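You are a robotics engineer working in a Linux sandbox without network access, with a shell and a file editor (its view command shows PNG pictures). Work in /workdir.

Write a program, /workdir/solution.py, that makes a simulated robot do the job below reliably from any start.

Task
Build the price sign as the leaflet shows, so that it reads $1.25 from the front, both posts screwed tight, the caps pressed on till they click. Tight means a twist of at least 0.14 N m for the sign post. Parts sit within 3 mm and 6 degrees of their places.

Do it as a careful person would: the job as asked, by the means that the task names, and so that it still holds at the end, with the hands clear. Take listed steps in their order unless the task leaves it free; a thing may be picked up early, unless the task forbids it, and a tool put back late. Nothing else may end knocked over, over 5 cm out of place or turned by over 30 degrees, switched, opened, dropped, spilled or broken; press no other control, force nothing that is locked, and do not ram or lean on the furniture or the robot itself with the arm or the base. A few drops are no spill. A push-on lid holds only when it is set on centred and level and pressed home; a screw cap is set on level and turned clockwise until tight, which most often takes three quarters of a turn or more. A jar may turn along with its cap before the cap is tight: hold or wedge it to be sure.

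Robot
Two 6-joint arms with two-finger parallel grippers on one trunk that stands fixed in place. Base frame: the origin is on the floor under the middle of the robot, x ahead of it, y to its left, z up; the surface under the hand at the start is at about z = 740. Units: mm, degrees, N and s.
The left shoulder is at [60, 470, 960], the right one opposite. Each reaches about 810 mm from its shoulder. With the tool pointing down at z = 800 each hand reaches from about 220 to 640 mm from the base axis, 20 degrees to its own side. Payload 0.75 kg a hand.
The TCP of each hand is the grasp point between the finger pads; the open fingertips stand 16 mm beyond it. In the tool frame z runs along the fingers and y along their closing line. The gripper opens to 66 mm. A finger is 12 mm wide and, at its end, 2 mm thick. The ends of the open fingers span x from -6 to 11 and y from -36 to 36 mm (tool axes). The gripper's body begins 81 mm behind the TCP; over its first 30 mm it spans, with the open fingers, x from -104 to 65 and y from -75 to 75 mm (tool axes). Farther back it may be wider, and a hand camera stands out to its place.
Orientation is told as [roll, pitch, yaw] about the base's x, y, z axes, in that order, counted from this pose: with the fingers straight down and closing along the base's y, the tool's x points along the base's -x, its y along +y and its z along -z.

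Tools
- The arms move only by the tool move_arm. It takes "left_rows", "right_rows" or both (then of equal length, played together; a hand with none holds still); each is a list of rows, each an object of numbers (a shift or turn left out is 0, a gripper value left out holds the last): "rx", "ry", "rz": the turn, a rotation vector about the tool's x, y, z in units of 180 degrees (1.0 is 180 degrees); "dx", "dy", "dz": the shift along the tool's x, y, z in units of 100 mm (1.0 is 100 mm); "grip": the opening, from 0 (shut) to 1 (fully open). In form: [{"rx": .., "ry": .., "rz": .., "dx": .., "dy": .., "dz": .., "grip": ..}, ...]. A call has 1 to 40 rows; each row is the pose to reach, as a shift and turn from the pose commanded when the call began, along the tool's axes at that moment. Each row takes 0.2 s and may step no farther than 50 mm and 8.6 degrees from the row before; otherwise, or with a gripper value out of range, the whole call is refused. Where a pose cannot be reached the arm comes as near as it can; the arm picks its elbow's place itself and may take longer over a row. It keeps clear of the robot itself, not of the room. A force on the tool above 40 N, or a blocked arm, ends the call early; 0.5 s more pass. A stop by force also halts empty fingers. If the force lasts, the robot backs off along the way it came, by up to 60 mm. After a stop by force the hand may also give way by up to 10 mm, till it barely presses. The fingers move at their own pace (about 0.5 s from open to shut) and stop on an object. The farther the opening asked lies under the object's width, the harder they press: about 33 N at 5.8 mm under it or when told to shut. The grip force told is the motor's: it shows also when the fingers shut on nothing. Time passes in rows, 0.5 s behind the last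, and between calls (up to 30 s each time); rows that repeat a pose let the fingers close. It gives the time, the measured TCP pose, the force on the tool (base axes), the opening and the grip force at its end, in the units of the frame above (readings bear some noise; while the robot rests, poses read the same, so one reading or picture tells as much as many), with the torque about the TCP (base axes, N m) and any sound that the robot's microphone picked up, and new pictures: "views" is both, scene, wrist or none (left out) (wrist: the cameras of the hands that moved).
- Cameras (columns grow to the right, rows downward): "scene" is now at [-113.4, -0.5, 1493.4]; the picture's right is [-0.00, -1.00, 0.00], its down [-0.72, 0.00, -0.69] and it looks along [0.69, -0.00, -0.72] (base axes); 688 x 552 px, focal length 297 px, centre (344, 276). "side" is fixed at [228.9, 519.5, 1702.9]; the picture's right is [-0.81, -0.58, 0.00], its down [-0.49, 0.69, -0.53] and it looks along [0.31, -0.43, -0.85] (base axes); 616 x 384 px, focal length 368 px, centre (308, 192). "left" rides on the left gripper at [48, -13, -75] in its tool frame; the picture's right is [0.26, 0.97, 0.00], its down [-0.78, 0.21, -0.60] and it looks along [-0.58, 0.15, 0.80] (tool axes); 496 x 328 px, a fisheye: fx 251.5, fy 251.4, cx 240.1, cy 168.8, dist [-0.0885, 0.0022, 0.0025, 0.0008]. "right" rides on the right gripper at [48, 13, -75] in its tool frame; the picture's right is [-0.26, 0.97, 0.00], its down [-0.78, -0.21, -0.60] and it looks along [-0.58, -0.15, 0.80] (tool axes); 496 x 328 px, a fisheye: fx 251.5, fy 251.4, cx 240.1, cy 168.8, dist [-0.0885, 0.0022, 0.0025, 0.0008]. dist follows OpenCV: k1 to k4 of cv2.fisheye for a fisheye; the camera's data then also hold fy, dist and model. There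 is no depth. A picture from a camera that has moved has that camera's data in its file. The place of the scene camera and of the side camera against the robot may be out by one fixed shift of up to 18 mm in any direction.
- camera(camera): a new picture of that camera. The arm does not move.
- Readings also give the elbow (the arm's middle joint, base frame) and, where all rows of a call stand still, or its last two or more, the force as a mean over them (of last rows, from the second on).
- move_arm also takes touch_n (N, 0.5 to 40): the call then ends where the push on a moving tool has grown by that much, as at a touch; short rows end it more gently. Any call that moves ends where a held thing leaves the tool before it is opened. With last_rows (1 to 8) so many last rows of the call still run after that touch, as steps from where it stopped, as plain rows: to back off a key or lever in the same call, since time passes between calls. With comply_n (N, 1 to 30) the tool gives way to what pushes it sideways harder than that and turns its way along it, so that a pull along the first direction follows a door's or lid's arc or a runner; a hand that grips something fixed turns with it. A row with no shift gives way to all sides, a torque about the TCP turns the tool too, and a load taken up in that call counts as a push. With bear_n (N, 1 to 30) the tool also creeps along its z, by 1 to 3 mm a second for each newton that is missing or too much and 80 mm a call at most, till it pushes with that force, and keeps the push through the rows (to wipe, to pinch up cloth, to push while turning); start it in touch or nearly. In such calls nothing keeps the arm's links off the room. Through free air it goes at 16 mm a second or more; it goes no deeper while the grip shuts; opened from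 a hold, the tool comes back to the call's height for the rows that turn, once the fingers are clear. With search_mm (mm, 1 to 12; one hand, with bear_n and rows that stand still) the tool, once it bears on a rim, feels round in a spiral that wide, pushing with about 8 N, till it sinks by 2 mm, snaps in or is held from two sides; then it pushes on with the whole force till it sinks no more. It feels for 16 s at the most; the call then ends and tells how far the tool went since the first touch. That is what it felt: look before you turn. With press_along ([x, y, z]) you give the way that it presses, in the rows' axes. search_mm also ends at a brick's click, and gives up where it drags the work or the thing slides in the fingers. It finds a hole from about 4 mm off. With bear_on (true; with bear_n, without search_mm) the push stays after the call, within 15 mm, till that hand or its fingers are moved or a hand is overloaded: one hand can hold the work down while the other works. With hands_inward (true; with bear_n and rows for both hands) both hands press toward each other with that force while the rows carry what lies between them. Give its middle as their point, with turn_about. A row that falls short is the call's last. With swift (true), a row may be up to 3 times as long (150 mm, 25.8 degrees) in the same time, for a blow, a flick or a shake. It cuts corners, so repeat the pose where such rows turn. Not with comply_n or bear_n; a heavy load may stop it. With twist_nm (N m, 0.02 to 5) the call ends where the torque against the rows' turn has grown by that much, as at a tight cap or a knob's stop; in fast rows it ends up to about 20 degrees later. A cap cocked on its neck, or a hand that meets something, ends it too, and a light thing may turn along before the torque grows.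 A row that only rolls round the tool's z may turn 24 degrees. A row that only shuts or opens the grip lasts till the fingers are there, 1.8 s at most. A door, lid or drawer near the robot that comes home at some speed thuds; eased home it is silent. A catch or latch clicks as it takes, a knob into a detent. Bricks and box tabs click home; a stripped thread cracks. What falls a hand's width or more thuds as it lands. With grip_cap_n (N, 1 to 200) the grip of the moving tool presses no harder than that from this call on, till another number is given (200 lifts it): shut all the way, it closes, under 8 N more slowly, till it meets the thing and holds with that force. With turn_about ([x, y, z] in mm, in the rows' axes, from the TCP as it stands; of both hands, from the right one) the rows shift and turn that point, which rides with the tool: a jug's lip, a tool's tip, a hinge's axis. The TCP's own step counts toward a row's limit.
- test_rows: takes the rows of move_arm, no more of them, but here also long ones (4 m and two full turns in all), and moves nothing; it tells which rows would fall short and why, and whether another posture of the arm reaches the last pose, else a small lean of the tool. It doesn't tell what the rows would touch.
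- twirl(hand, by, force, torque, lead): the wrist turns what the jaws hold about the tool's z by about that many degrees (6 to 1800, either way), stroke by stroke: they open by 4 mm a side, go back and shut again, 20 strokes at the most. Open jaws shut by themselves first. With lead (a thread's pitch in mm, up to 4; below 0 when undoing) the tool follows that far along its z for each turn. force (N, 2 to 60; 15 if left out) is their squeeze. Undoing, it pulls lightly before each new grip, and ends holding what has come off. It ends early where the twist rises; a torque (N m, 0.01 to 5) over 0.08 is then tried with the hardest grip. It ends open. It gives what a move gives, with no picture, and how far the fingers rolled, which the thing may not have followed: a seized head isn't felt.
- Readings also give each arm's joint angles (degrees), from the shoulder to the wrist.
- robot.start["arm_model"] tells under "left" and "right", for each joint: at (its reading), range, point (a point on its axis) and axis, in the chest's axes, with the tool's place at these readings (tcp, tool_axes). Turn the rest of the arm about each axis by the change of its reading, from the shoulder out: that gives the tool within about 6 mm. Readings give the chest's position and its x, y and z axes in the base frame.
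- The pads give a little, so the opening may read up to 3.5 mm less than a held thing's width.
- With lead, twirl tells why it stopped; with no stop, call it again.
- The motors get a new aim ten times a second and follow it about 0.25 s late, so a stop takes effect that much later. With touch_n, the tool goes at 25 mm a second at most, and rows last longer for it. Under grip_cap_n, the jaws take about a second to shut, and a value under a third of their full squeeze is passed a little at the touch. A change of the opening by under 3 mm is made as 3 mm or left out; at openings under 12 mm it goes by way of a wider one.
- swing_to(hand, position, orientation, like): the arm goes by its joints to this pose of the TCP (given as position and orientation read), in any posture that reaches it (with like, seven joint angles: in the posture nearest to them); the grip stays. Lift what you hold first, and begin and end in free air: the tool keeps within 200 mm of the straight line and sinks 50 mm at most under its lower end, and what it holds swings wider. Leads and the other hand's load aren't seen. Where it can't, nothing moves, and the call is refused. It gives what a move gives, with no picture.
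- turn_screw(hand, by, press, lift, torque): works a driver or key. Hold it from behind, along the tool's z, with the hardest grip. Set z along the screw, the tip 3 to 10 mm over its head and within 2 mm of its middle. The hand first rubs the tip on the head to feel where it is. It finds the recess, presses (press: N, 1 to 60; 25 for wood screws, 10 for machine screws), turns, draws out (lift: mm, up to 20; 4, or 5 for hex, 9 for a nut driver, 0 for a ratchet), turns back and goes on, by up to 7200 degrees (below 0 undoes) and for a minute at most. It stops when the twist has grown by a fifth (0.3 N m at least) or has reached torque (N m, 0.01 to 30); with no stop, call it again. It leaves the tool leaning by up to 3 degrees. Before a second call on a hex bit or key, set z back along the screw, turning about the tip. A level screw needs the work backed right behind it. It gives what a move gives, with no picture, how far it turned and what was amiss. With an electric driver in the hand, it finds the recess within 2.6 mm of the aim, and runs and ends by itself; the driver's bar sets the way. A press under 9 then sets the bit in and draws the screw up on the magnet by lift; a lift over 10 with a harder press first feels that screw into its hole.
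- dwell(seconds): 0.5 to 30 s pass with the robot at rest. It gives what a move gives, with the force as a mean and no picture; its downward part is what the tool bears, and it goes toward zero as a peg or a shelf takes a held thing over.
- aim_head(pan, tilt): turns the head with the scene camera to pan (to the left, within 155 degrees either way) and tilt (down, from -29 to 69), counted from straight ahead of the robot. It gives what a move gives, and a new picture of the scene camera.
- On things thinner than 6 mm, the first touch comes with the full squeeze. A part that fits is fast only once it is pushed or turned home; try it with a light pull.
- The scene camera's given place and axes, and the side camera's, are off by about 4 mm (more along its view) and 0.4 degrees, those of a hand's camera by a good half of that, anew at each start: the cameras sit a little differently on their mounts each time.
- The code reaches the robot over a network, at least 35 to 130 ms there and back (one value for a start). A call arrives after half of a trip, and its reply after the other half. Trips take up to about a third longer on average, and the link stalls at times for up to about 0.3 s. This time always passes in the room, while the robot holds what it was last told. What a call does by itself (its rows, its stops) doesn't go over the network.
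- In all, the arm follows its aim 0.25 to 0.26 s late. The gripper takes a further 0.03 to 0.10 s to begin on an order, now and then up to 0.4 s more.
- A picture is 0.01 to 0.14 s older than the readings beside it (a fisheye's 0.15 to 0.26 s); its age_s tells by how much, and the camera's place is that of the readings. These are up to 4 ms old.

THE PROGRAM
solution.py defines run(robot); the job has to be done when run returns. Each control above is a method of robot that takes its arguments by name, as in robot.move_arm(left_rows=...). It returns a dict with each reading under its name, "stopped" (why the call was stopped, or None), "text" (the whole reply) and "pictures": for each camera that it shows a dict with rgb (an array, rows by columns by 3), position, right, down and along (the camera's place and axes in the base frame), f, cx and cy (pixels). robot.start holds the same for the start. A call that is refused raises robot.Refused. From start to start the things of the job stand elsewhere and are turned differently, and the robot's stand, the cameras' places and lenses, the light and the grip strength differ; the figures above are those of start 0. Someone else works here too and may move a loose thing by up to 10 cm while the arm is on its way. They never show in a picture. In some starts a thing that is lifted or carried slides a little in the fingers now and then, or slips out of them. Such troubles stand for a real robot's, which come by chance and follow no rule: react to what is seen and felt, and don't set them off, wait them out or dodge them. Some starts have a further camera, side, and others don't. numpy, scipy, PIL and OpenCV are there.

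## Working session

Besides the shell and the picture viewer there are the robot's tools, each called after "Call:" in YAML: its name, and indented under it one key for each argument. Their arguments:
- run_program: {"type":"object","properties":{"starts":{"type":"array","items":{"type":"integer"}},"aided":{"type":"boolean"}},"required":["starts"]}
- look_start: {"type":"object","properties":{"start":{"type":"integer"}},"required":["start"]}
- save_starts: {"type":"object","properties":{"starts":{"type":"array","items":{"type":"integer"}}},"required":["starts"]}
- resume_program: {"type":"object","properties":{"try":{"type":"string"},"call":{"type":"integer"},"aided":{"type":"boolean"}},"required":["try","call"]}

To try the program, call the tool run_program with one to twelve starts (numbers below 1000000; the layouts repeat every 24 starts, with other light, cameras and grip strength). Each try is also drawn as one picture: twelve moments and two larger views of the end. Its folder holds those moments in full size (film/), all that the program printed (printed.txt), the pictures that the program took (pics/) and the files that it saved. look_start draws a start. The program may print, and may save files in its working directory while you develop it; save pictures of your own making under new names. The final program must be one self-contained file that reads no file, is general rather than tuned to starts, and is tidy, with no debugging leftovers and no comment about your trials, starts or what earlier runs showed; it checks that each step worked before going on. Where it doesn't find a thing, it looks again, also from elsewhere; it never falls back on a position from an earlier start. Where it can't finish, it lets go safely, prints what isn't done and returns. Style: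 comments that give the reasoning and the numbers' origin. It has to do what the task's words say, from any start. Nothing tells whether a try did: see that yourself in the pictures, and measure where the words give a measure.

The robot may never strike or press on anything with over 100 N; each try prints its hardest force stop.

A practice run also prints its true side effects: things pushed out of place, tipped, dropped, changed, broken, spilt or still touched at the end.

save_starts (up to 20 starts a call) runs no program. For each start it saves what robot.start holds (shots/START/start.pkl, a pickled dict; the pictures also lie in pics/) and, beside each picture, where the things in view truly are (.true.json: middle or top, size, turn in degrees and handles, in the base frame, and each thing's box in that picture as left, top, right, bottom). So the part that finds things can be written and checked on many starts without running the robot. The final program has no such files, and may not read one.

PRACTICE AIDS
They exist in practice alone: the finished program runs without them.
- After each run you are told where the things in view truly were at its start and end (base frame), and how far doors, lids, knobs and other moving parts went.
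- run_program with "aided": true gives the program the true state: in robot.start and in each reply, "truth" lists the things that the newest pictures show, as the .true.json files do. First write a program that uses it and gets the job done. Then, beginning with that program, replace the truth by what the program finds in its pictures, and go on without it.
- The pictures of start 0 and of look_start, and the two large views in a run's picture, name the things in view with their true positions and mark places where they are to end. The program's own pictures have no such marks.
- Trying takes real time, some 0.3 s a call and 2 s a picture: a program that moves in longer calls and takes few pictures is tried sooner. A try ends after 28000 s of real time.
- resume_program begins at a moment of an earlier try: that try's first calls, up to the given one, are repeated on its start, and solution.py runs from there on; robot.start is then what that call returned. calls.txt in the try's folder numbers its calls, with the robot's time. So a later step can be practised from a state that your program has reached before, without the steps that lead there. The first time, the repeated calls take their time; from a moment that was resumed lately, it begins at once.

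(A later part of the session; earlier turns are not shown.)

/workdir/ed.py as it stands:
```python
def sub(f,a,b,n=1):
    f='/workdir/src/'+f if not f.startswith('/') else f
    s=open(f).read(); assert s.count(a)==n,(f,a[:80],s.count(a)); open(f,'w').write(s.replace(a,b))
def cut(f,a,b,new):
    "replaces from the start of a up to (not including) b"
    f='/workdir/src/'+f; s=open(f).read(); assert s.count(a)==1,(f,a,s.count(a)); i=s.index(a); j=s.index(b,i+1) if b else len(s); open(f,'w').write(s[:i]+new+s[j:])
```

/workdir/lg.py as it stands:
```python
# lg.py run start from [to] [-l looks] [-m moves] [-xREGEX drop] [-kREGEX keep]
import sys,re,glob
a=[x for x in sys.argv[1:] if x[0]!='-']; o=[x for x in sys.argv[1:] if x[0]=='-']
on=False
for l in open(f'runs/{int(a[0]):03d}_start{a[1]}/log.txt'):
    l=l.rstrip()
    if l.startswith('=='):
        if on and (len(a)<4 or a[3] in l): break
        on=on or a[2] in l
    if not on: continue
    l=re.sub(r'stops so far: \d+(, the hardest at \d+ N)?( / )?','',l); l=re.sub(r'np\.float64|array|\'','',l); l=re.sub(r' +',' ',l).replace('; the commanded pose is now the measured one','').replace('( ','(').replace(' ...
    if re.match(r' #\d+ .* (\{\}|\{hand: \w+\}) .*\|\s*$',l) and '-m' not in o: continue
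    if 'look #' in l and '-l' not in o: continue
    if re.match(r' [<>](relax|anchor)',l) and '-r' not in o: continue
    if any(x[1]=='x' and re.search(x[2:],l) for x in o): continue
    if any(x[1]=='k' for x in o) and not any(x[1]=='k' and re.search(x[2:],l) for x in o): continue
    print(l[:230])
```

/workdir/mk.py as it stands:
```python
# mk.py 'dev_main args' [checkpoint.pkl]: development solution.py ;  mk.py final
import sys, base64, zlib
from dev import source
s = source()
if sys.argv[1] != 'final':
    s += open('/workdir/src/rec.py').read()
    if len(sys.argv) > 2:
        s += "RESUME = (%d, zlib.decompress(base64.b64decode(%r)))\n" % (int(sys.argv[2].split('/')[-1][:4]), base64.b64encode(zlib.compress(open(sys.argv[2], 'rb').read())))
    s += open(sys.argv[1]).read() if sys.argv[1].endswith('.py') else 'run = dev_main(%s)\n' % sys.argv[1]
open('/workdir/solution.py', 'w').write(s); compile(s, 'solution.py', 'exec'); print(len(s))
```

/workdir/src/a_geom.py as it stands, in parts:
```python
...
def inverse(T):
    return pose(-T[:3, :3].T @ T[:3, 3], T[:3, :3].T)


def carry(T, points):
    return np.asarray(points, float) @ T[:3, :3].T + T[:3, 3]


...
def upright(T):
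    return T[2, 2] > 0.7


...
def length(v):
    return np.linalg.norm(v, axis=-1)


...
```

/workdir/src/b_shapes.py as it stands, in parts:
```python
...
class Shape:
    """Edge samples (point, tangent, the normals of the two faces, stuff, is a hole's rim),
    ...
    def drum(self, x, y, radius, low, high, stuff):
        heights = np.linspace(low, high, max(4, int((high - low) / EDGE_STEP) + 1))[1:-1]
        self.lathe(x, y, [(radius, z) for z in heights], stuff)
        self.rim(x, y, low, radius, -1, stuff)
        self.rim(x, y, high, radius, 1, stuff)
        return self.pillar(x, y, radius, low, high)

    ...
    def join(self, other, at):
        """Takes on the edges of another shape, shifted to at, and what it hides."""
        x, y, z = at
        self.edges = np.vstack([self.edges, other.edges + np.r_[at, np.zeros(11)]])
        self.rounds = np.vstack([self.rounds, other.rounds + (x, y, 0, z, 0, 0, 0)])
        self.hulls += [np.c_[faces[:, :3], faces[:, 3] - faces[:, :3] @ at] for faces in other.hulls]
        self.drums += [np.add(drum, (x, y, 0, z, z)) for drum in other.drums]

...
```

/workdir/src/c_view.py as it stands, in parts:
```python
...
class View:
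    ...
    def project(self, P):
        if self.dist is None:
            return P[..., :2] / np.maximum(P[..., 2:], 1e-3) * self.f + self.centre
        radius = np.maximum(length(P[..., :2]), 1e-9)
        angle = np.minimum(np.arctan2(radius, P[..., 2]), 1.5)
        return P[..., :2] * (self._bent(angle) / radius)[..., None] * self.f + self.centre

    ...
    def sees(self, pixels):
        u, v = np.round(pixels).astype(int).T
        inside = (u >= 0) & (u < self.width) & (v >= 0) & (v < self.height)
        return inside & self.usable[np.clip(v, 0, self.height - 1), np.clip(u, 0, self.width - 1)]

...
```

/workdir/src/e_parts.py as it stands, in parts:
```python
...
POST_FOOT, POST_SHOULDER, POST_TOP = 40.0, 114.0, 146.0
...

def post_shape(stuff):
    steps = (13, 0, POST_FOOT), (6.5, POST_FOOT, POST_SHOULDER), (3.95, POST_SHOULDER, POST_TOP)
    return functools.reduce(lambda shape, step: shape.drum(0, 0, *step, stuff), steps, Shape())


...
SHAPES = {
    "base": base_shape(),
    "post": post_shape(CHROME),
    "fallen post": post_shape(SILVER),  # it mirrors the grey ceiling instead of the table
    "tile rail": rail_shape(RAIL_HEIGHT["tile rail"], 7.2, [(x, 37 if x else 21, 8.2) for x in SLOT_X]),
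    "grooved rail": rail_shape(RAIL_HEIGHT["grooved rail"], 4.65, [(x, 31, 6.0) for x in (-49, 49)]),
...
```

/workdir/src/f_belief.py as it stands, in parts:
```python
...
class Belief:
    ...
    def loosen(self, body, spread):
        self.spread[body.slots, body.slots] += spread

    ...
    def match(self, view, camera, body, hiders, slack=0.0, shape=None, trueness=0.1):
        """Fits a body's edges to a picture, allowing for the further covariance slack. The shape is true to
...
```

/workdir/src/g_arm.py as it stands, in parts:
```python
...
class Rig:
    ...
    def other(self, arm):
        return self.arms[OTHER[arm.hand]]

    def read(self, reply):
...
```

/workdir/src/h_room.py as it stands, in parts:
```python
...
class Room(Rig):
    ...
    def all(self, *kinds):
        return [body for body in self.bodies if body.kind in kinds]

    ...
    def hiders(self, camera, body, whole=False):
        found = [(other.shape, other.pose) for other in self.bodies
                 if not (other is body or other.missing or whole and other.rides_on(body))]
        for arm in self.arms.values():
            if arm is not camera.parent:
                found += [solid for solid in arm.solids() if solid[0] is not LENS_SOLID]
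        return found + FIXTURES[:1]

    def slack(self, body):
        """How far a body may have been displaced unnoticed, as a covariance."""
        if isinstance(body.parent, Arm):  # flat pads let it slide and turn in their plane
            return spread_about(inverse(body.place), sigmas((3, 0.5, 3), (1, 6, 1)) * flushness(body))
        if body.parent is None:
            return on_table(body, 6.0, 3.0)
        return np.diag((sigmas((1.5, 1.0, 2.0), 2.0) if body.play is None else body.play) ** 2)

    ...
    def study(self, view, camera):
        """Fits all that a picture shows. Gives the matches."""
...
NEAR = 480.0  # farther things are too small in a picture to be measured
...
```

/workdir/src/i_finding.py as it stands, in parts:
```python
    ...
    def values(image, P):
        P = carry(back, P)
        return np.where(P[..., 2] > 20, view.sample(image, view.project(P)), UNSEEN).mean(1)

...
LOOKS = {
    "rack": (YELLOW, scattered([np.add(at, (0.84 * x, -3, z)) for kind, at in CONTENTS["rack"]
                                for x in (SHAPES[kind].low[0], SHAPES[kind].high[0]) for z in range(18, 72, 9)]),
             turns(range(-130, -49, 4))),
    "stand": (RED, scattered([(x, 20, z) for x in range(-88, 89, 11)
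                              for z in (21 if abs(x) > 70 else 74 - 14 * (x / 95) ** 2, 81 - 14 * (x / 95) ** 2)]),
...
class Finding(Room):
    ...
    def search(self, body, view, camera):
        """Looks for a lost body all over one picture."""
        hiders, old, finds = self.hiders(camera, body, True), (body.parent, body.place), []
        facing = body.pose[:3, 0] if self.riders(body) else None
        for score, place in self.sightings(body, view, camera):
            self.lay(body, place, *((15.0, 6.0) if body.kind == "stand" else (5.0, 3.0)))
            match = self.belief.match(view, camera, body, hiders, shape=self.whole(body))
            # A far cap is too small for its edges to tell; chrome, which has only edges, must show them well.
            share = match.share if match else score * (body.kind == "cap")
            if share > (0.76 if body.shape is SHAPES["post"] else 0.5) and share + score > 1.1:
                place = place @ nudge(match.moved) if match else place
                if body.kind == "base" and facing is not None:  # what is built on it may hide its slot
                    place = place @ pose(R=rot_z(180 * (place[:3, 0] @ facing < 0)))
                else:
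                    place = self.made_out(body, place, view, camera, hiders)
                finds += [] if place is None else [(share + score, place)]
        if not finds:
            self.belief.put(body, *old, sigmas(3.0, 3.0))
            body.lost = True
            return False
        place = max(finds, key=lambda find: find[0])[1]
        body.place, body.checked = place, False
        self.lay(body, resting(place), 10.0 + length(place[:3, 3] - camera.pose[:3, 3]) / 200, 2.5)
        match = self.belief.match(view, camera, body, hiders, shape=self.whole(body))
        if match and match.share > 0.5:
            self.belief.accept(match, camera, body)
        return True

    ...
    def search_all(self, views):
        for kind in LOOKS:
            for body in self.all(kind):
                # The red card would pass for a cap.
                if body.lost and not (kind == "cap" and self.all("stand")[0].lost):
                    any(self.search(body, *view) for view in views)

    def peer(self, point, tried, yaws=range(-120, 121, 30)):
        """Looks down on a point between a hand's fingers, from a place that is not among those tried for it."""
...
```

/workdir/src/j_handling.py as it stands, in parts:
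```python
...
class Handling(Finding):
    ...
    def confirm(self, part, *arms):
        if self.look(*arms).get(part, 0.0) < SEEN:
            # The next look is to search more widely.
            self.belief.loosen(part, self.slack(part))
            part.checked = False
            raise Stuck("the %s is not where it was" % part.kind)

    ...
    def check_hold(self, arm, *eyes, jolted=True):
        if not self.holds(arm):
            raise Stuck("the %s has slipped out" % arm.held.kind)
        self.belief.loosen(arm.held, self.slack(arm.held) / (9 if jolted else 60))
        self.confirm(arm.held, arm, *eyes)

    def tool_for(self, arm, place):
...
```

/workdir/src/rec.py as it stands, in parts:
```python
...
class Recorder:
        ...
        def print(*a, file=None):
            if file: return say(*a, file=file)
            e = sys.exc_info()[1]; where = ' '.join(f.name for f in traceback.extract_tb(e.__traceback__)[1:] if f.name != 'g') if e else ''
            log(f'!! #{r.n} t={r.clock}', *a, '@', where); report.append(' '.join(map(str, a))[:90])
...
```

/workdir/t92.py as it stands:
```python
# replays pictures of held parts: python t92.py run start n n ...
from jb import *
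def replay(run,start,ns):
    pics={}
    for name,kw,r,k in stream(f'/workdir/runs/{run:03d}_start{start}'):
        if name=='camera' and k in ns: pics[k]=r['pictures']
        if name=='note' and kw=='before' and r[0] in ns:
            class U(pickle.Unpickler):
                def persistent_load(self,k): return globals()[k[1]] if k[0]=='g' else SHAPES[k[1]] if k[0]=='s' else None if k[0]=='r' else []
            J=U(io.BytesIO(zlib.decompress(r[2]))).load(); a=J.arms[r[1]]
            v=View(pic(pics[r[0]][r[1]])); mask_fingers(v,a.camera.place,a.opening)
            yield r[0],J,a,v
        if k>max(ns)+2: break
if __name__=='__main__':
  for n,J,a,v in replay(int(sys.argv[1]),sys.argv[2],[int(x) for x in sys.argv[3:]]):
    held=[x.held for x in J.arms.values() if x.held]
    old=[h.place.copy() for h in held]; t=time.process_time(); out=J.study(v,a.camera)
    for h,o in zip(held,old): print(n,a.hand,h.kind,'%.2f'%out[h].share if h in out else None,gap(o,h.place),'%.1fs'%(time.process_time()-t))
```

```bash
cd /workdir && cat src/b_shapes.py && sed -n '1,40p' src/f_belief.py && cat jb.py
```

```text
# ---------------------------------------------------------------------------
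# Shapes: the edges that a thing shows and the solids with which it hides others.
# ---------------------------------------------------------------------------

BLUE, YELLOW, RED, DARK, WHITE, CHROME, SLATE, SILVER = range(8)
EDGE_STEP = 2.0


class Shape:
    """Edge samples (point, tangent, the normals of the two faces, stuff, is a hole's rim),
    upright round bodies, whose outline depends on the viewpoint, and the solids that hide and collide."""

    def __init__(self):
        self.edges = np.zeros((0, 14))
        self.rounds = np.zeros((0, 7))  # x, y, radius, z, the normal's radial and z part, stuff
        self.hulls = []
        self.drums = []
        self.skin = np.zeros((0, 3))  # points on the solids
        self.grazing = 0.02  # the cosine at which a face must be seen for its edges to count

    def _add(self, points, tangents, first, second, stuff, hole=False):
        n = len(points)
        parts = [np.broadcast_to(v, (n, 3)) for v in (points, tangents, first, second)]
        self.edges = np.vstack([self.edges, np.hstack(parts + [np.tile([stuff, hole], (n, 1))])])

    def line(self, a, b, first, second, stuff, hole=False):
        a, b = np.array(a, float), np.array(b, float)
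        n = max(1, int(length(b - a) / EDGE_STEP) - 1)
        shares = (np.arange(n) + 1) / (n + 1)
        self._add(a + shares[:, None] * (b - a), unit(b - a), unit(first), unit(second), stuff, hole)

    def rim(self, x, y, z, radius, facing, stuff, hole=False, step=EDGE_STEP):
        a = np.linspace(0, 2 * np.pi, max(16, int(2 * np.pi * radius / step)), endpoint=False)
        out = np.c_[np.cos(a), np.sin(a), 0 * a]
        self._add(out * radius + (x, y, z), np.cross(UP, out), UP * facing, -out if hole else out, stuff, hole)

    def box(self, low, high, stuff):
        corners, axes = np.array([low, high], float), np.eye(3)
        for j, k in ((1, 2), (2, 0), (0, 1)):
            for u, v in itertools.product((0, 1), repeat=2):
                ends = corners.copy()
                ends[:, j], ends[:, k] = corners[u, j], corners[v, k]
                self.line(*ends, axes[j] * (2 * u - 1), axes[k] * (2 * v - 1), stuff)
        return self.block(*corners.T)

    def block(self, xs, ys, zs, step=6.0):
        return self.solid(list(itertools.product(xs, ys, zs)), step)

    def solid(self, corners, step=6.0):
        hull = ConvexHull(corners)
        self.hulls.append(np.unique(hull.equations.round(6), axis=0))
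        pairs = {tuple(sorted(pair)) for face in hull.simplices for pair in itertools.combinations(face, 2)}
        for a, b in hull.points[np.array(sorted(pairs))]:
            self._cover(np.linspace(a, b, int(length(b - a) / step) + 2))
        return self

    def pillar(self, x, y, radius, low, high):
        self.drums.append((x, y, radius, low, high))
        self._cover([(x + radius * np.cos(a), y + radius * np.sin(a), z) for a in np.arange(12) * np.pi / 6
                     for z in np.linspace(low, high, int((high - low) / 8) + 2)])
        return self

    def _cover(self, points):
        self.skin = np.unique(np.vstack([self.skin, points]).round(3), axis=0)
        self.low, self.high = self.skin.min(0), self.skin.max(0)

    def slot(self, x, y, z, long, wide, stuff):
        """Only its long sides: the chamfered ends seem to move with the light."""
        for s in (-1, 1):
            self.line((x - long / 2, y + s * wide / 2, z), (x + long / 2, y + s * wide / 2, z),
                      UP, (0, -s, 0), stuff, True)

    def lathe(self, x, y, profile, stuff):
        """A smooth round surface through the (radius, z) points of profile, listed upward."""
        profile = np.array(profile, float)
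        along = unit(np.gradient(profile, axis=0))
        n = len(profile)
        self.rounds = np.vstack([self.rounds, np.c_[np.tile([x, y], (n, 1)), profile, along[:, 1], -along[:, 0],
                                                    np.full(n, stuff)]])

    def drum(self, x, y, radius, low, high, stuff):
        heights = np.linspace(low, high, max(4, int((high - low) / EDGE_STEP) + 1))[1:-1]
        self.lathe(x, y, [(radius, z) for z in heights], stuff)
        self.rim(x, y, low, radius, -1, stuff)
        self.rim(x, y, high, radius, 1, stuff)
        return self.pillar(x, y, radius, low, high)

    def plate(self, outline, thick, stuff):
        """A card standing in the x-z plane; outline runs anticlockwise seen from the front (-y)."""
        points = np.array([(x, 0, z) for x, z in outline], float)
        half = np.array([0, thick / 2, 0])
        self.grazing = 0.3  # seen at a flatter angle, its lettering passes for its edge
        for a, b in zip(points, np.roll(points, -1, axis=0)):
            out = np.array([b[2] - a[2], 0, a[0] - b[0]])
            for s in (-1, 1):
                self.line(a + s * half, b + s * half, (0, s, 0), out, stuff)
        return self

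    def join(self, other, at):
        """Takes on the edges of another shape, shifted to at, and what it hides."""
        x, y, z = at
        self.edges = np.vstack([self.edges, other.edges + np.r_[at, np.zeros(11)]])
        self.rounds = np.vstack([self.rounds, other.rounds + (x, y, 0, z, 0, 0, 0)])
        self.hulls += [np.c_[faces[:, :3], faces[:, 3] - faces[:, :3] @ at] for faces in other.hulls]
        self.drums += [np.add(drum, (x, y, 0, z, z)) for drum in other.drums]

    def seen_from(self, eye):
        """Edges facing the eye: points, tangents, outward directions, stuff, kind (0 outline, 1 crease, 2 hole)."""
        P, T, A, B = (self.edges[:, i:i + 3] for i in (0, 3, 6, 9))
        sight = unit(eye - P)
        a, b = np.sum(A * sight, 1), np.sum(B * sight, 1)
        hole = self.edges[:, 13] > 0
        keep = np.where(hole, a > 0.15, np.maximum(a, b) > self.grazing)
        kind = np.where(hole, 2, np.minimum(a, b) > 0.02)
        # Across a crease or a hole's rim "outward" points from the first face to the second.
        out = np.where((kind == 0)[:, None], A + B, B - A * (kind == 1)[:, None])
        found = [np.c_[P, T, out, self.edges[:, 12], kind][keep]]
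        x, y, radius, z, radial, rising, stuff = self.rounds.T
        far, bearing = np.hypot(eye[0] - x, eye[1] - y), np.arctan2(eye[1] - y, eye[0] - x)
        cosine = (radial * radius + rising * (z - eye[2])) / np.maximum(radial * far, 1e-6)
        for s in (-1, 1):
            angle = bearing + s * np.arccos(np.clip(cosine, -1, 1))
            P = np.c_[x + radius * np.cos(angle), y + radius * np.sin(angle), z]
            N = np.c_[radial * np.cos(angle), radial * np.sin(angle), rising]
            found.append(np.c_[P, unit(np.cross(N, eye - P)), N, stuff, 0 * z][np.abs(cosine) < 1])
        return np.vstack(found)

    def hides(self, eye, points, grow):
        """Which of the points lie behind or in a solid that is grown by so many mm."""
        ray = points - eye
        ray = np.where(np.abs(ray) < 1e-9, 1e-9, ray)
        hidden = np.zeros(len(points), bool)
        for faces in self.hulls:
            rate = ray @ faces[:, :3].T
            t = (grow - faces[:, :3] @ eye - faces[:, 3]) / np.where(rate == 0, 1e-12, rate)
            enter, leave = np.where(rate < 0, t, -np.inf).max(1), np.where(rate < 0, np.inf, t).min(1)
            hidden |= (enter < np.minimum(leave, 1)) & (leave > 0)
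        for x, y, radius, low, high in self.drums:
            offset = eye[:2] - (x, y)
            a, b = np.sum(ray[:, :2] ** 2, 1), ray[:, :2] @ offset
            square = b * b - a * (offset @ offset - (radius + grow) ** 2)
            root = np.sqrt(np.maximum(square, 0))
            t = np.stack([(low - grow - eye[2]) / ray[:, 2], (high + grow - eye[2]) / ray[:, 2]])
            enter, leave = np.maximum(t.min(0), (-b - root) / a), np.minimum(t.max(0), (-b + root) / a)
            hidden |= (square > 0) & (enter < np.minimum(leave, 1)) & (leave > 0)
        return hidden

    def distance(self, points, far):
        """A lower bound of the points' least distance from the solids, at most far."""
        points = points[np.all((points > self.low - far) & (points < self.high + far), 1)]
        if not len(points):
            return far
        found = [(points @ faces[:, :3].T + faces[:, 3]).max(1).min() for faces in self.hulls]
        for x, y, radius, low, high in self.drums:
            found.append(np.maximum(length(points[:, :2] - (x, y)) - radius,
                                    np.abs(points[:, 2] - (low + high) / 2) - (high - low) / 2).min())
        return min(far, *found)


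def clearance(ours, theirs, far):
    """The least distance, at most far, between two lists of (shape, pose)."""
    if not ours or not theirs:
        return far
    centres = np.array([carry(T, (shape.low + shape.high) / 2) for shape, T in theirs])
    radii = np.array([length(shape.high - shape.low) / 2 for shape, _ in theirs])
    for shape, T in ours:
        back = inverse(T)
        outside = np.maximum(np.maximum(shape.low - carry(back, centres), carry(back, centres) - shape.high), 0)
        for i in np.flatnonzero(length(outside) - radii < far):
            other, there = theirs[i][0], back @ theirs[i][1]
            far = min(shape.distance(carry(there, other.skin), far), other.distance(carry(inverse(there), shape.skin), far))
            if far < -5:
                return far
    return far


# ---------------------------------------------------------------------------
# The belief: one Kalman filter over the arms' errors, the cameras' mounts and all parts' places.
# Every picture corrects them together, so a held part is known well against its target even
# though the arm itself is millimetres and degrees from where it reads.
# ---------------------------------------------------------------------------

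def transfer(T):
    """The matrix that turns a small shift and turn of a frame into that of a frame at T in it."""
    R, arm = T[:3, :3].T, np.radians(np.cross(np.eye(3), T[:3, 3]).T)
    return np.block([[R, R @ arm], [np.zeros((3, 3)), R]])


def sigmas(shift, angle):
    return np.r_[np.broadcast_to(shift, 3), np.broadcast_to(angle, 3)]


def spread_about(frame, sigma):
    """The covariance, in a body's axes, of shifts and turns of so many mm and degrees about a frame in it."""
    A = transfer(inverse(frame))
    return A @ np.diag(np.square(sigma)) @ A.T


# A fit of a body to a picture: the share of its outline that lies on edges, how many pixels were searched,
# how far it moved for that, and its covariances against the camera.
Match = collections.namedtuple("Match", "share outline reach moved prior after slack")


class Body:
    """A rigid thing whose place counts from its parent: another body, an arm, or the room (None)."""

    def __init__(self, kind, place, parent=None):
        self.kind, self.place, self.parent = kind, place, parent
        self.slots = self.play = None  # play: the mm and degrees by which it can move once it is fitted
        self.lost = self.checked = False

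    @property
    def pose(self):
        return self.place if self.parent is None else self.parent.pose @ self.place

    @property
# helper: load the Job as it was before the study of picture n
from dev import *; exec(source()); import io
def job_at(run,start,n):
    for name,kw,r,k in stream(f'/workdir/runs/{run:03d}_start{start}'):
        if name=='note' and kw=='before' and r[0]>=n:
            class U(pickle.Unpickler):
                def persistent_load(self,k): return globals()[k[1]] if k[0]=='g' else SHAPES[k[1]] if k[0]=='s' else None if k[0]=='r' else []
            return U(io.BytesIO(zlib.decompress(r[2]))).load()
```

```bash
cd /workdir && cat > t106.py <<'EOF'
# fallen post shapes on run 028 pictures
from t92 import *
import re
def fallen(k,h):
    s=Shape()
    for r,a,b in ((13,0,POST_FOOT),(6.5,POST_FOOT,POST_SHOULDER),(3.95,POST_SHOULDER,POST_TOP)): s.drum(-h*r,0,k*r,a,b,SILVER)
    return s
V={(k,h):fallen(k,h) for k,h in ((1,0),(.85,.2),(.8,.3),(.72,.2),(.72,.35),(.65,.35))}
res={True:[],False:[]}
for start in sys.argv[1:]:
    txt=open(f'runs/028_start{start}/log.txt').read(); txt=txt[txt.index('DROP'):]
    ns=[int(n) for n,l in re.findall(r'look #(\d+) [lr]:(.*)',txt) if 'post' in l]; done=0
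    for n,J,a,v in replay(28,start,ns):
        ps=[p for p in J.all('post') if not p.missing and not upright(p.pose) and length((inverse(a.camera.pose)@p.pose)[:3,3])<NEAR]
        if not ps: continue
        p=ps[0]; keep=p.place.copy()
        rest=[b for b in J.bodies]; J.bodies=[b for b in J.bodies if b is not p]; J.study(v,a.camera); J.bodies=rest
        ms=[J.belief.match(v,a.camera,p,J.hiders(a.camera,p),J.slack(p)/2,shape=s) for s in V.values()]
        if all(ms):
            held=p.parent is not None; res[held].append([m.share for m in ms]); done+=1
            print(start,n,a.hand[0],'held' if held else '    ',' '.join('%.2f'%m.share for m in ms),len(ms[0].outline.pixels),flush=True)
        if done>=9: break
for k in res: print(k,np.mean(res[k],0),np.percentile(res[k],10,axis=0))
EOF
export OMP_NUM_THREADS=1; (timeout 550 python t106.py 200 201 202 203 204 > /tmp/a.txt 2>&1 & timeout 550 python t106.py 205 206 207 208 210 > /tmp/b.txt 2>&1; wait); grep -h held /tmp/a.txt /tmp/b.txt | head -30; tail -n 2 /tmp/a.txt /tmp/b.txt
```

```text
202 189 l held 0.52 0.72 0.51 0.60 0.53 0.69 110
==> /tmp/a.txt <==
True [0.52 0.72 0.51 0.6  0.53 0.69] [0.52 0.72 0.51 0.6  0.53 0.69]
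False [0.55 0.71 0.76 0.75 0.76 0.71] [0.43 0.49 0.52 0.49 0.49 0.5 ]

==> /tmp/b.txt <==
                                  ~~~^^^^^^^^^
IndexError: index -1 is out of bounds for axis 0 with size 0
```

```bash
cd /workdir && cat /tmp/a.txt | head -48; tail -n 14 /tmp/b.txt
```

```text
200 223 l      0.42 0.83 0.84 0.76 0.79 0.68 77
200 226 l      0.62 0.71 0.74 0.75 0.65 0.67 81
200 229 l      0.73 0.71 0.76 0.69 0.75 0.65 90
200 232 l      0.78 0.75 0.87 0.67 0.70 0.58 63
200 239 l      0.78 0.81 0.88 0.69 0.74 0.60 74
200 242 l      0.45 0.86 0.89 0.74 0.72 0.72 75
200 243 r      0.42 0.47 0.47 0.42 0.48 0.46 77
200 246 l      0.59 0.75 0.92 0.75 0.74 0.66 65
200 247 r      0.49 0.47 0.41 0.44 0.48 0.45 58
201 244 r      0.40 0.43 0.47 0.45 0.47 0.50 69
201 271 r      0.46 0.44 0.44 0.44 0.46 0.50 68
201 286 l      0.43 0.68 0.79 0.90 0.91 0.86 100
201 289 l      0.51 0.66 0.75 0.86 0.92 0.91 95
201 301 l      0.53 0.65 0.73 0.78 0.80 0.81 76
201 304 l      0.44 0.66 0.79 0.48 0.50 0.40 163
201 306 l      0.49 0.72 0.78 0.51 0.49 0.49 172
201 310 l      0.54 0.63 0.76 0.77 0.80 0.69 80
201 313 l      0.54 0.72 0.73 0.92 0.93 0.93 95
202 167 l      0.53 0.93 0.94 0.86 0.89 0.72 101
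202 170 l      0.48 0.88 0.89 0.80 0.77 0.76 82
202 174 l      0.51 0.73 0.65 0.71 0.72 0.55 131
202 176 l      0.56 0.74 0.64 0.75 0.75 0.60 128
202 177 r      0.71 0.71 0.91 0.91 0.97 0.97 17
202 180 l      0.49 0.79 0.73 0.75 0.76 0.57 124
202 183 l      0.53 0.66 0.67 0.76 0.78 0.67 130
202 189 l held 0.52 0.72 0.51 0.60 0.53 0.69 110
203 176 l      0.44 0.66 0.84 0.88 0.92 0.95 58
203 190 l      0.23 0.31 0.51 0.54 0.57 0.61 82
203 193 l      0.62 0.57 0.72 0.79 0.81 0.73 79
203 196 l      0.72 0.72 0.79 0.70 0.74 0.65 98
203 199 l      0.76 0.73 0.67 0.66 0.71 0.70 88
203 204 l      0.67 0.61 0.59 0.76 0.76 0.61 103
203 208 l      0.45 0.88 0.90 0.84 0.85 0.78 95
203 209 r      0.53 0.65 0.74 0.80 0.80 0.64 77
203 212 l      0.50 0.84 0.82 0.86 0.83 0.74 93
204 170 l      0.51 0.58 0.67 0.84 0.81 0.79 77
204 173 l      0.51 0.72 0.75 0.84 0.86 0.81 86
204 176 l      0.61 0.72 0.89 0.95 0.92 0.94 60
204 179 l      0.84 0.83 0.73 0.73 0.72 0.84 54
204 182 l      0.71 0.85 0.81 0.84 0.84 0.75 58
204 189 l      0.63 0.85 0.96 0.97 0.97 0.91 76
204 193 l      0.45 0.94 0.94 0.94 0.96 0.88 54
204 194 r      0.52 0.72 0.73 0.79 0.69 0.79 96
204 197 l      0.61 0.96 0.95 0.92 0.96 0.85 54
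True [0.52 0.72 0.51 0.6  0.53 0.69] [0.52 0.72 0.51 0.6  0.53 0.69]
False [0.55 0.71 0.76 0.75 0.76 0.71] [0.43 0.49 0.52 0.49 0.49 0.5 ]
                    overwrite_input=overwrite_input,
                    method=method)
    r = func(a, **kwargs)
    result = _quantile(arr,
                       quantiles=q,
    ...<2 lines>...
                       out=out,
                       weights=wgt)
    slices_having_nans = np.isnan(arr[-1, ...])
                                  ~~~^^^^^^^^^
IndexError: index -1 is out of bounds for axis 0 with size 0
```

```bash
cd /workdir && sed -n '40,60p' src/f_belief.py && cat > e1.py <<'EOF'
from ed import sub
sub('e_parts.py', '''def post_shape(stuff):
    steps = (13, 0, POST_FOOT), (6.5, POST_FOOT, POST_SHOULDER), (3.95, POST_SHOULDER, POST_TOP)
    return functools.reduce(lambda shape, step: shape.drum(0, 0, *step, stuff), steps, Shape())
''', '''def post_shape(stuff, thickness=1.0, aside=0.0):
    shape = Shape()
    for radius, low, high in (13, 0, POST_FOOT), (6.5, POST_FOOT, POST_SHOULDER), (3.95, POST_SHOULDER, POST_TOP):
        shape.drum(aside * radius, 0, thickness * radius, low, high, stuff)
    return shape
''')
sub('e_parts.py', '''    "fallen post": post_shape(SILVER),  # it mirrors the grey ceiling instead of the table
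''', '''    # Only the upper part shows, which mirrors the grey ceiling; the rest mirrors the table.
    "fallen post": post_shape(SILVER, 0.8, -0.28),
''')
sub('i_finding.py', '''        for kind in LOOKS:
            for body in self.all(kind):
                # The red card would pass for a cap.
                if body.lost and not (kind == "cap" and self.all("stand")[0].lost):
                    any(self.search(body, *view) for view in views)
''', '''        for kind in LOOKS:
            # What stands in a lost thing would pass for a loose part of its kind, and the red card for a cap.
            alike = self.all(kind, "header card") if kind == "cap" else self.all(kind)
            for body in self.all(kind):
                if body.lost and not any(other.missing and other.parent is not None for other in alike):
                    any(self.search(body, *view) for view in views)
''')
EOF
python e1.py && cat > t107.py <<'EOF'
# search for the fallen post in run 028's pictures
from t92 import *
import re
for start in sys.argv[1:]:
    txt=open(f'runs/028_start{start}/log.txt').read(); txt=txt[txt.index('DROP'):]
    true=re.search(r'true@\d+ \[(\S+), (\S+), 750.0\] yaw \S+ tilt 95',txt)
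    if not true: continue
    true=np.array([float(true[1]),float(true[2]),750]); end=re.search(r'<clasp #(\d+) t=\S+ \(.post',txt[txt.index('tilt 95'):]) 
    ns=[int(n) for n in re.findall(r'look #(\d+) [lr]:',txt)][:16]
    for n,J,a,v in replay(28,start,ns):
        ps=[p for p in J.all('post') if p.parent is None and (p.lost or not upright(p.pose))]
        if not ps: continue
        p=ps[0]; p.lost=True; J.study(v,a.camera)
        P=carry(inverse(a.camera.pose),true[None]); vis=bool(P[0,2]>5 and v.sees(v.project(P))[0])
        ok=J.search(p,v,a.camera); m=ok and J.belief.match(v,a.camera,p,J.hiders(a.camera,p))
        print(start,n,a.hand[0],'vis %d'%length(P[0]) if vis else '-',*(('err %d'%length(carry(p.pose,(0,0,73))-true),'up' if upright(p.pose) else '',m and '%.2f/%d'%(m.share,len(m.outline.pixels))) if ok else ()),flush=True)
EOF
export OMP_NUM_THREADS=1; (timeout 570 python t107.py 201 202 203 204 200 > /tmp/a.txt 2>&1 & timeout 570 python t107.py 205 206 207 208 210 > /tmp/b.txt 2>&1; wait); cat /tmp/a.txt /tmp/b.txt | grep -v -- ' -$' | paste - - - | column -t -s$'\t'
```

```text
    @property
    def shape(self):
        return SHAPES["fallen post" if self.kind == "post" and not upright(self.pose) else self.kind]

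    @property
    def missing(self):
        return self.lost or isinstance(self.parent, Body) and self.parent.missing

    def slope(self, size):
        """How its pose, in its own axes, changes with the filter's state."""
        J = np.zeros((6, size)) if self.parent is None else transfer(self.place) @ self.parent.slope(size)
        J[:, self.slots] += np.eye(6)
        return J

    def correct(self, step):
        self.place = self.place @ nudge(step)

    def rides_on(self, other):
        return self is other or self.parent is other or isinstance(self.parent, Body) and self.parent.rides_on(other)

bash: column: command not found
```

```bash
cd /workdir && cat /tmp/a.txt /tmp/b.txt | grep -v -- ' -$' | paste -d'|' - - - -
```

```text
201 232 r vis 593|201 235 l vis 338 err 8  0.88/80|201 244 r - err 254  0.54/72|201 247 r vis 581 err 203  0.56/52
201 250 l vis 385 err 252  0.54/53|201 253 r - err 222  0.49/32|201 256 l vis 474 err 7  0.77/58|201 259 l vis 503
201 262 r vis 799|201 264 l vis 503|201 265 r vis 799|201 271 r - err 253  0.51/69
201 274 r vis 581 err 201  0.56/50|201 277 l vis 384 err 250  0.50/54|202 160 l vis 318 err 3  0.94/97|202 161 r vis 418 err 246 up 0.74/21
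202 167 l vis 356 err 4  0.95/95|202 170 l vis 396 err 6  0.92/88|202 174 l vis 139|202 176 l vis 139 err 4  0.67/130
202 177 r vis 417|202 180 l vis 140 err 4  0.75/120|202 183 l vis 111 err 4  0.67/125|203 171 l vis 313 err 4  0.88/96
203 172 r vis 352 err 14  0.43/63|203 176 l vis 388|203 181 l vis 412 err 10  0.73/63|203 184 l vis 361 err 3  0.79/75
203 187 l vis 471 err 13  0.77/45|203 190 l vis 379 err 4  0.84/74|203 193 l vis 404 err 6  0.68/79|203 196 l vis 278 err 3  0.79/104
203 199 l vis 253|203 204 l vis 202 err 4  0.55/103|203 208 l vis 250 err 3  0.92/96|203 209 r vis 350 err 14  0.57/68
203 212 l vis 240 err 3  0.84/95|203 213 r vis 350 err 14  0.50/65|203 217 l vis 232 err 2  0.88/88|204 157 l vis 314
204 158 r vis 315|204 164 l vis 381 err 5  0.81/80|204 167 l vis 341 err 4  0.92/86|204 170 l vis 408 err 5  0.64/69
204 173 l vis 359 err 5  0.79/78|204 176 l vis 411|204 179 l vis 270|204 182 l vis 241
204 189 l vis 185|204 193 l vis 257|204 194 r vis 334 err 5  0.72/92|204 198 r vis 334 err 5  0.74/95
204 203 r vis 333 err 5  0.73/91|200 219 l vis 324 err 8  0.94/91|200 220 r vis 359|200 223 l vis 412
200 226 l vis 410 err 4  0.72/71|200 229 l - err 8  0.77/83|200 232 l - err 8  0.89/64|200 239 l - err 8  0.89/67
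200 242 l vis 286|200 243 r vis 358|200 246 l vis 274|200 247 r vis 358
200 251 l vis 262|200 252 r vis 358|200 259 l - err 9  0.93/35|200 260 r vis 358
200 268 l - err 10  0.89/28|205 192 l vis 385|205 193 r vis 510 err 5  0.79/64|205 196 l vis 398 err 0  0.84/79
205 199 l vis 143|205 202 l vis 118|205 205 l vis 177 err 2  0.63/128|205 206 r vis 509 err 5  0.88/64
205 209 l vis 150 err 4  0.65/176|205 211 l vis 150 err 4  0.65/171|205 212 r vis 509 err 6  0.82/62|205 215 l vis 340 err 4  0.77/88
205 218 l vis 148 err 4  0.72/174|205 220 l vis 148 err 5  0.62/174|205 221 r vis 508 err 6  0.89/62|205 224 l vis 341 err 5  0.71/87
205 227 l vis 152 err 5  0.62/173|206 177 l vis 394 err 3  0.61/60|206 178 r vis 558|206 181 l vis 368 err 4  0.84/59
206 184 l vis 401 err 8  0.72/72|206 187 l vis 411 err 14  0.64/58|206 199 l vis 406 err 10  0.72/63|206 202 l vis 389 err 5  0.84/79
206 205 l vis 151|206 207 l vis 150|206 213 l vis 405 err 13  0.77/69|206 216 l vis 385 err 266 up 0.77/40
207 185 r vis 302|207 188 l - err 360  0.48/26|207 197 l vis 341 err 5  0.77/93|207 200 l - err 437  0.58/37
207 214 l vis 307|207 215 r vis 301|207 218 l vis 299|207 219 r vis 302
207 223 l vis 293 err 356  0.64/22|207 224 r vis 301|207 231 l vis 288 err 3  0.75/71|207 232 r vis 301
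208 184 r vis 269|208 190 l vis 344 err 3  0.81/90|208 193 l vis 341 err 2  0.64/89|208 196 l vis 305
208 199 l vis 278 err 5  0.87/83|208 206 l vis 235 err 5  0.85/104|208 211 r vis 318|208 215 r vis 317
208 219 r vis 317|208 224 r vis 317|208 231 l vis 269|210 184 l vis 318
210 185 r vis 354 err 5  0.64/82|210 188 l vis 358 err 6  0.81/89|210 191 l vis 380|210 194 l vis 411 err 10  0.71/66
210 200 l vis 409 err 11  0.76/66|210 214 l vis 331 err 23  0.58/55|210 219 r vis 348 err 6  0.68/78|210 223 r vis 348 err 5  0.63/79
210 227 r vis 348 err 5  0.62/73|||
```

```bash
cd /workdir && cat > e1.py <<'EOF'
from ed import sub
sub('i_finding.py', '''            if share > (0.76 if body.shape is SHAPES["post"] else 0.5) and share + score > 1.1:
''', '''            if share > (0.5 if body.kind != "post" else 0.76 if upright(place) else 0.62) and share + score > 1.1:
''')
EOF
python e1.py && export OMP_NUM_THREADS=1 && (python t92.py 28 200 358 364 370 379 385 > /tmp/a.txt & python t92.py 28 210 322 328 331 334 > /tmp/b.txt; wait); cat /tmp/a.txt /tmp/b.txt; python lg.py 028 210 'left post' -l | grep -E 'post\*|!!|take|set_down' | sed -E 's/(base|stand|head|foot|cap|Trail|Grail) [0-9./]+ d[0-9.]+,? ?//g' | cut -c1-150 | head -30
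```

```text
358 left post 0.23 [0. 0. 0. 0. 0. 0.] 0.5s
364 left post 0.34 [0. 0. 0. 0. 0. 0.] 0.5s
370 left post 0.43 [0. 0. 0. 0. 0. 0.] 0.5s
379 left post 0.45 [0. 0. 0. 0. 0. 0.] 0.4s
385 left post 0.34 [0. 0. 0. 0. 0. 0.] 0.4s
322 left post 0.58 [0. 0. 0. 0. 0. 0.] 0.8s
328 left post 0.61 [-11.53  -2.03  -0.03  -1.18   4.77  -0.84] 0.8s
331 left post 0.71 [-14.47  -2.43   0.37  -1.31   5.96  -0.71] 0.6s
334 left post 0.72 [-13.91  -2.34   0.32  -1.26   5.66  -0.86] 0.6s
 >take #311 t=605.8 (left, post, ([0., 0., 85.]), 0, 82, est [517. 180.4 749.2] true@303 [511.0, 178.0, 750.0] yaw 37.0 tilt 95)
 look #322 l: post 0.90/87 d0.3, post* 0.42/132 d11.7
!! #322 t=625.8 screwing on the left post: the post is not where it was @ mount_post fetch_for fetch relocate take check_hold confirm
 look #325 l: post 0.97/89 d0.2, post* 0.45/134 d14.0
 >take #326 t=630.2 (left, post, ([0., 0., 85.]), 0, 82, est [516.6 181.4 796.1] true@326 [510.0, 179.0, 797.0] yaw 36.0 tilt 95)
 look #328 l: post 0.98/92 d0.2, post* 0.41/136 d14.3
!! #328 t=635.3 screwing on the left post: the post is not where it was @ mount_post fetch_for fetch relocate take check_hold confirm
 look #331 l: post 0.98/92 d0.2, post* 0.50/130 d12.5
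 >take #332 t=639.6 (left, post, ([0., 0., 85.]), 0, 82, est [516.9 181.4 821.8] true@332 [510.0, 179.0, 823.0] yaw 36.0 tilt 95)
 look #334 l: post 0.99/81 d0.2, post* 0.51/129 d12.4
 <take #334 t=644.4 (11.8, [-0.37 0.00 -1.81 0.00 -0.09 0.00])
 >set_down #334 t=644.4 (left, post, ([380., 400., 90.]))
 look #337 l: post* 0.95/125 d0.6
 >take #343 t=664.4 (left, post, ([0., 2., 93.]), 270, 0, est [380.5 400.5 813. ] true@343 [376.0, 398.0, 813.0] yaw 130.0 tilt 0)
 look #356 l: post* 0.80/116 d1.0
 <take #356 t=686.5 (11.8, [-1.39 0.21 -0.93 0.52 0.36 0.01])
 look #361 l: post* 0.70/117 d0.5
 look #362 r: post 0.97/74 d0.3, post* 0.88/50 d0.6
 look #365 l: post* 0.65/119 d0.1
 look #366 r: post 0.95/68 d0.1, post* 1.00/39 d0.2
 look #370 l: post* 0.62/118 d0.6
 look #371 r: post 0.88/72 d0.1, post* 0.89/19 d0.3
```

```bash
cd /workdir && cat > e1.py <<'EOF'
from ed import sub
sub('j_handling.py', '''        self.belief.loosen(arm.held, self.slack(arm.held) / (9 if jolted else 60))
        self.confirm(arm.held, arm, *eyes)
''', '''        if upright(arm.held.pose):  # a level post in the fingers shows too little of its outline
            self.belief.loosen(arm.held, self.slack(arm.held) / (9 if jolted else 60))
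            self.confirm(arm.held, arm, *eyes)
''')
EOF
python e1.py && grep -n -A3 'def upright' src/a_geom.py && python mk.py /tmp/ex.py
```

```text
106:def upright(T):
107-    return T[2, 2] > 0.7
108-
109-
157225
```

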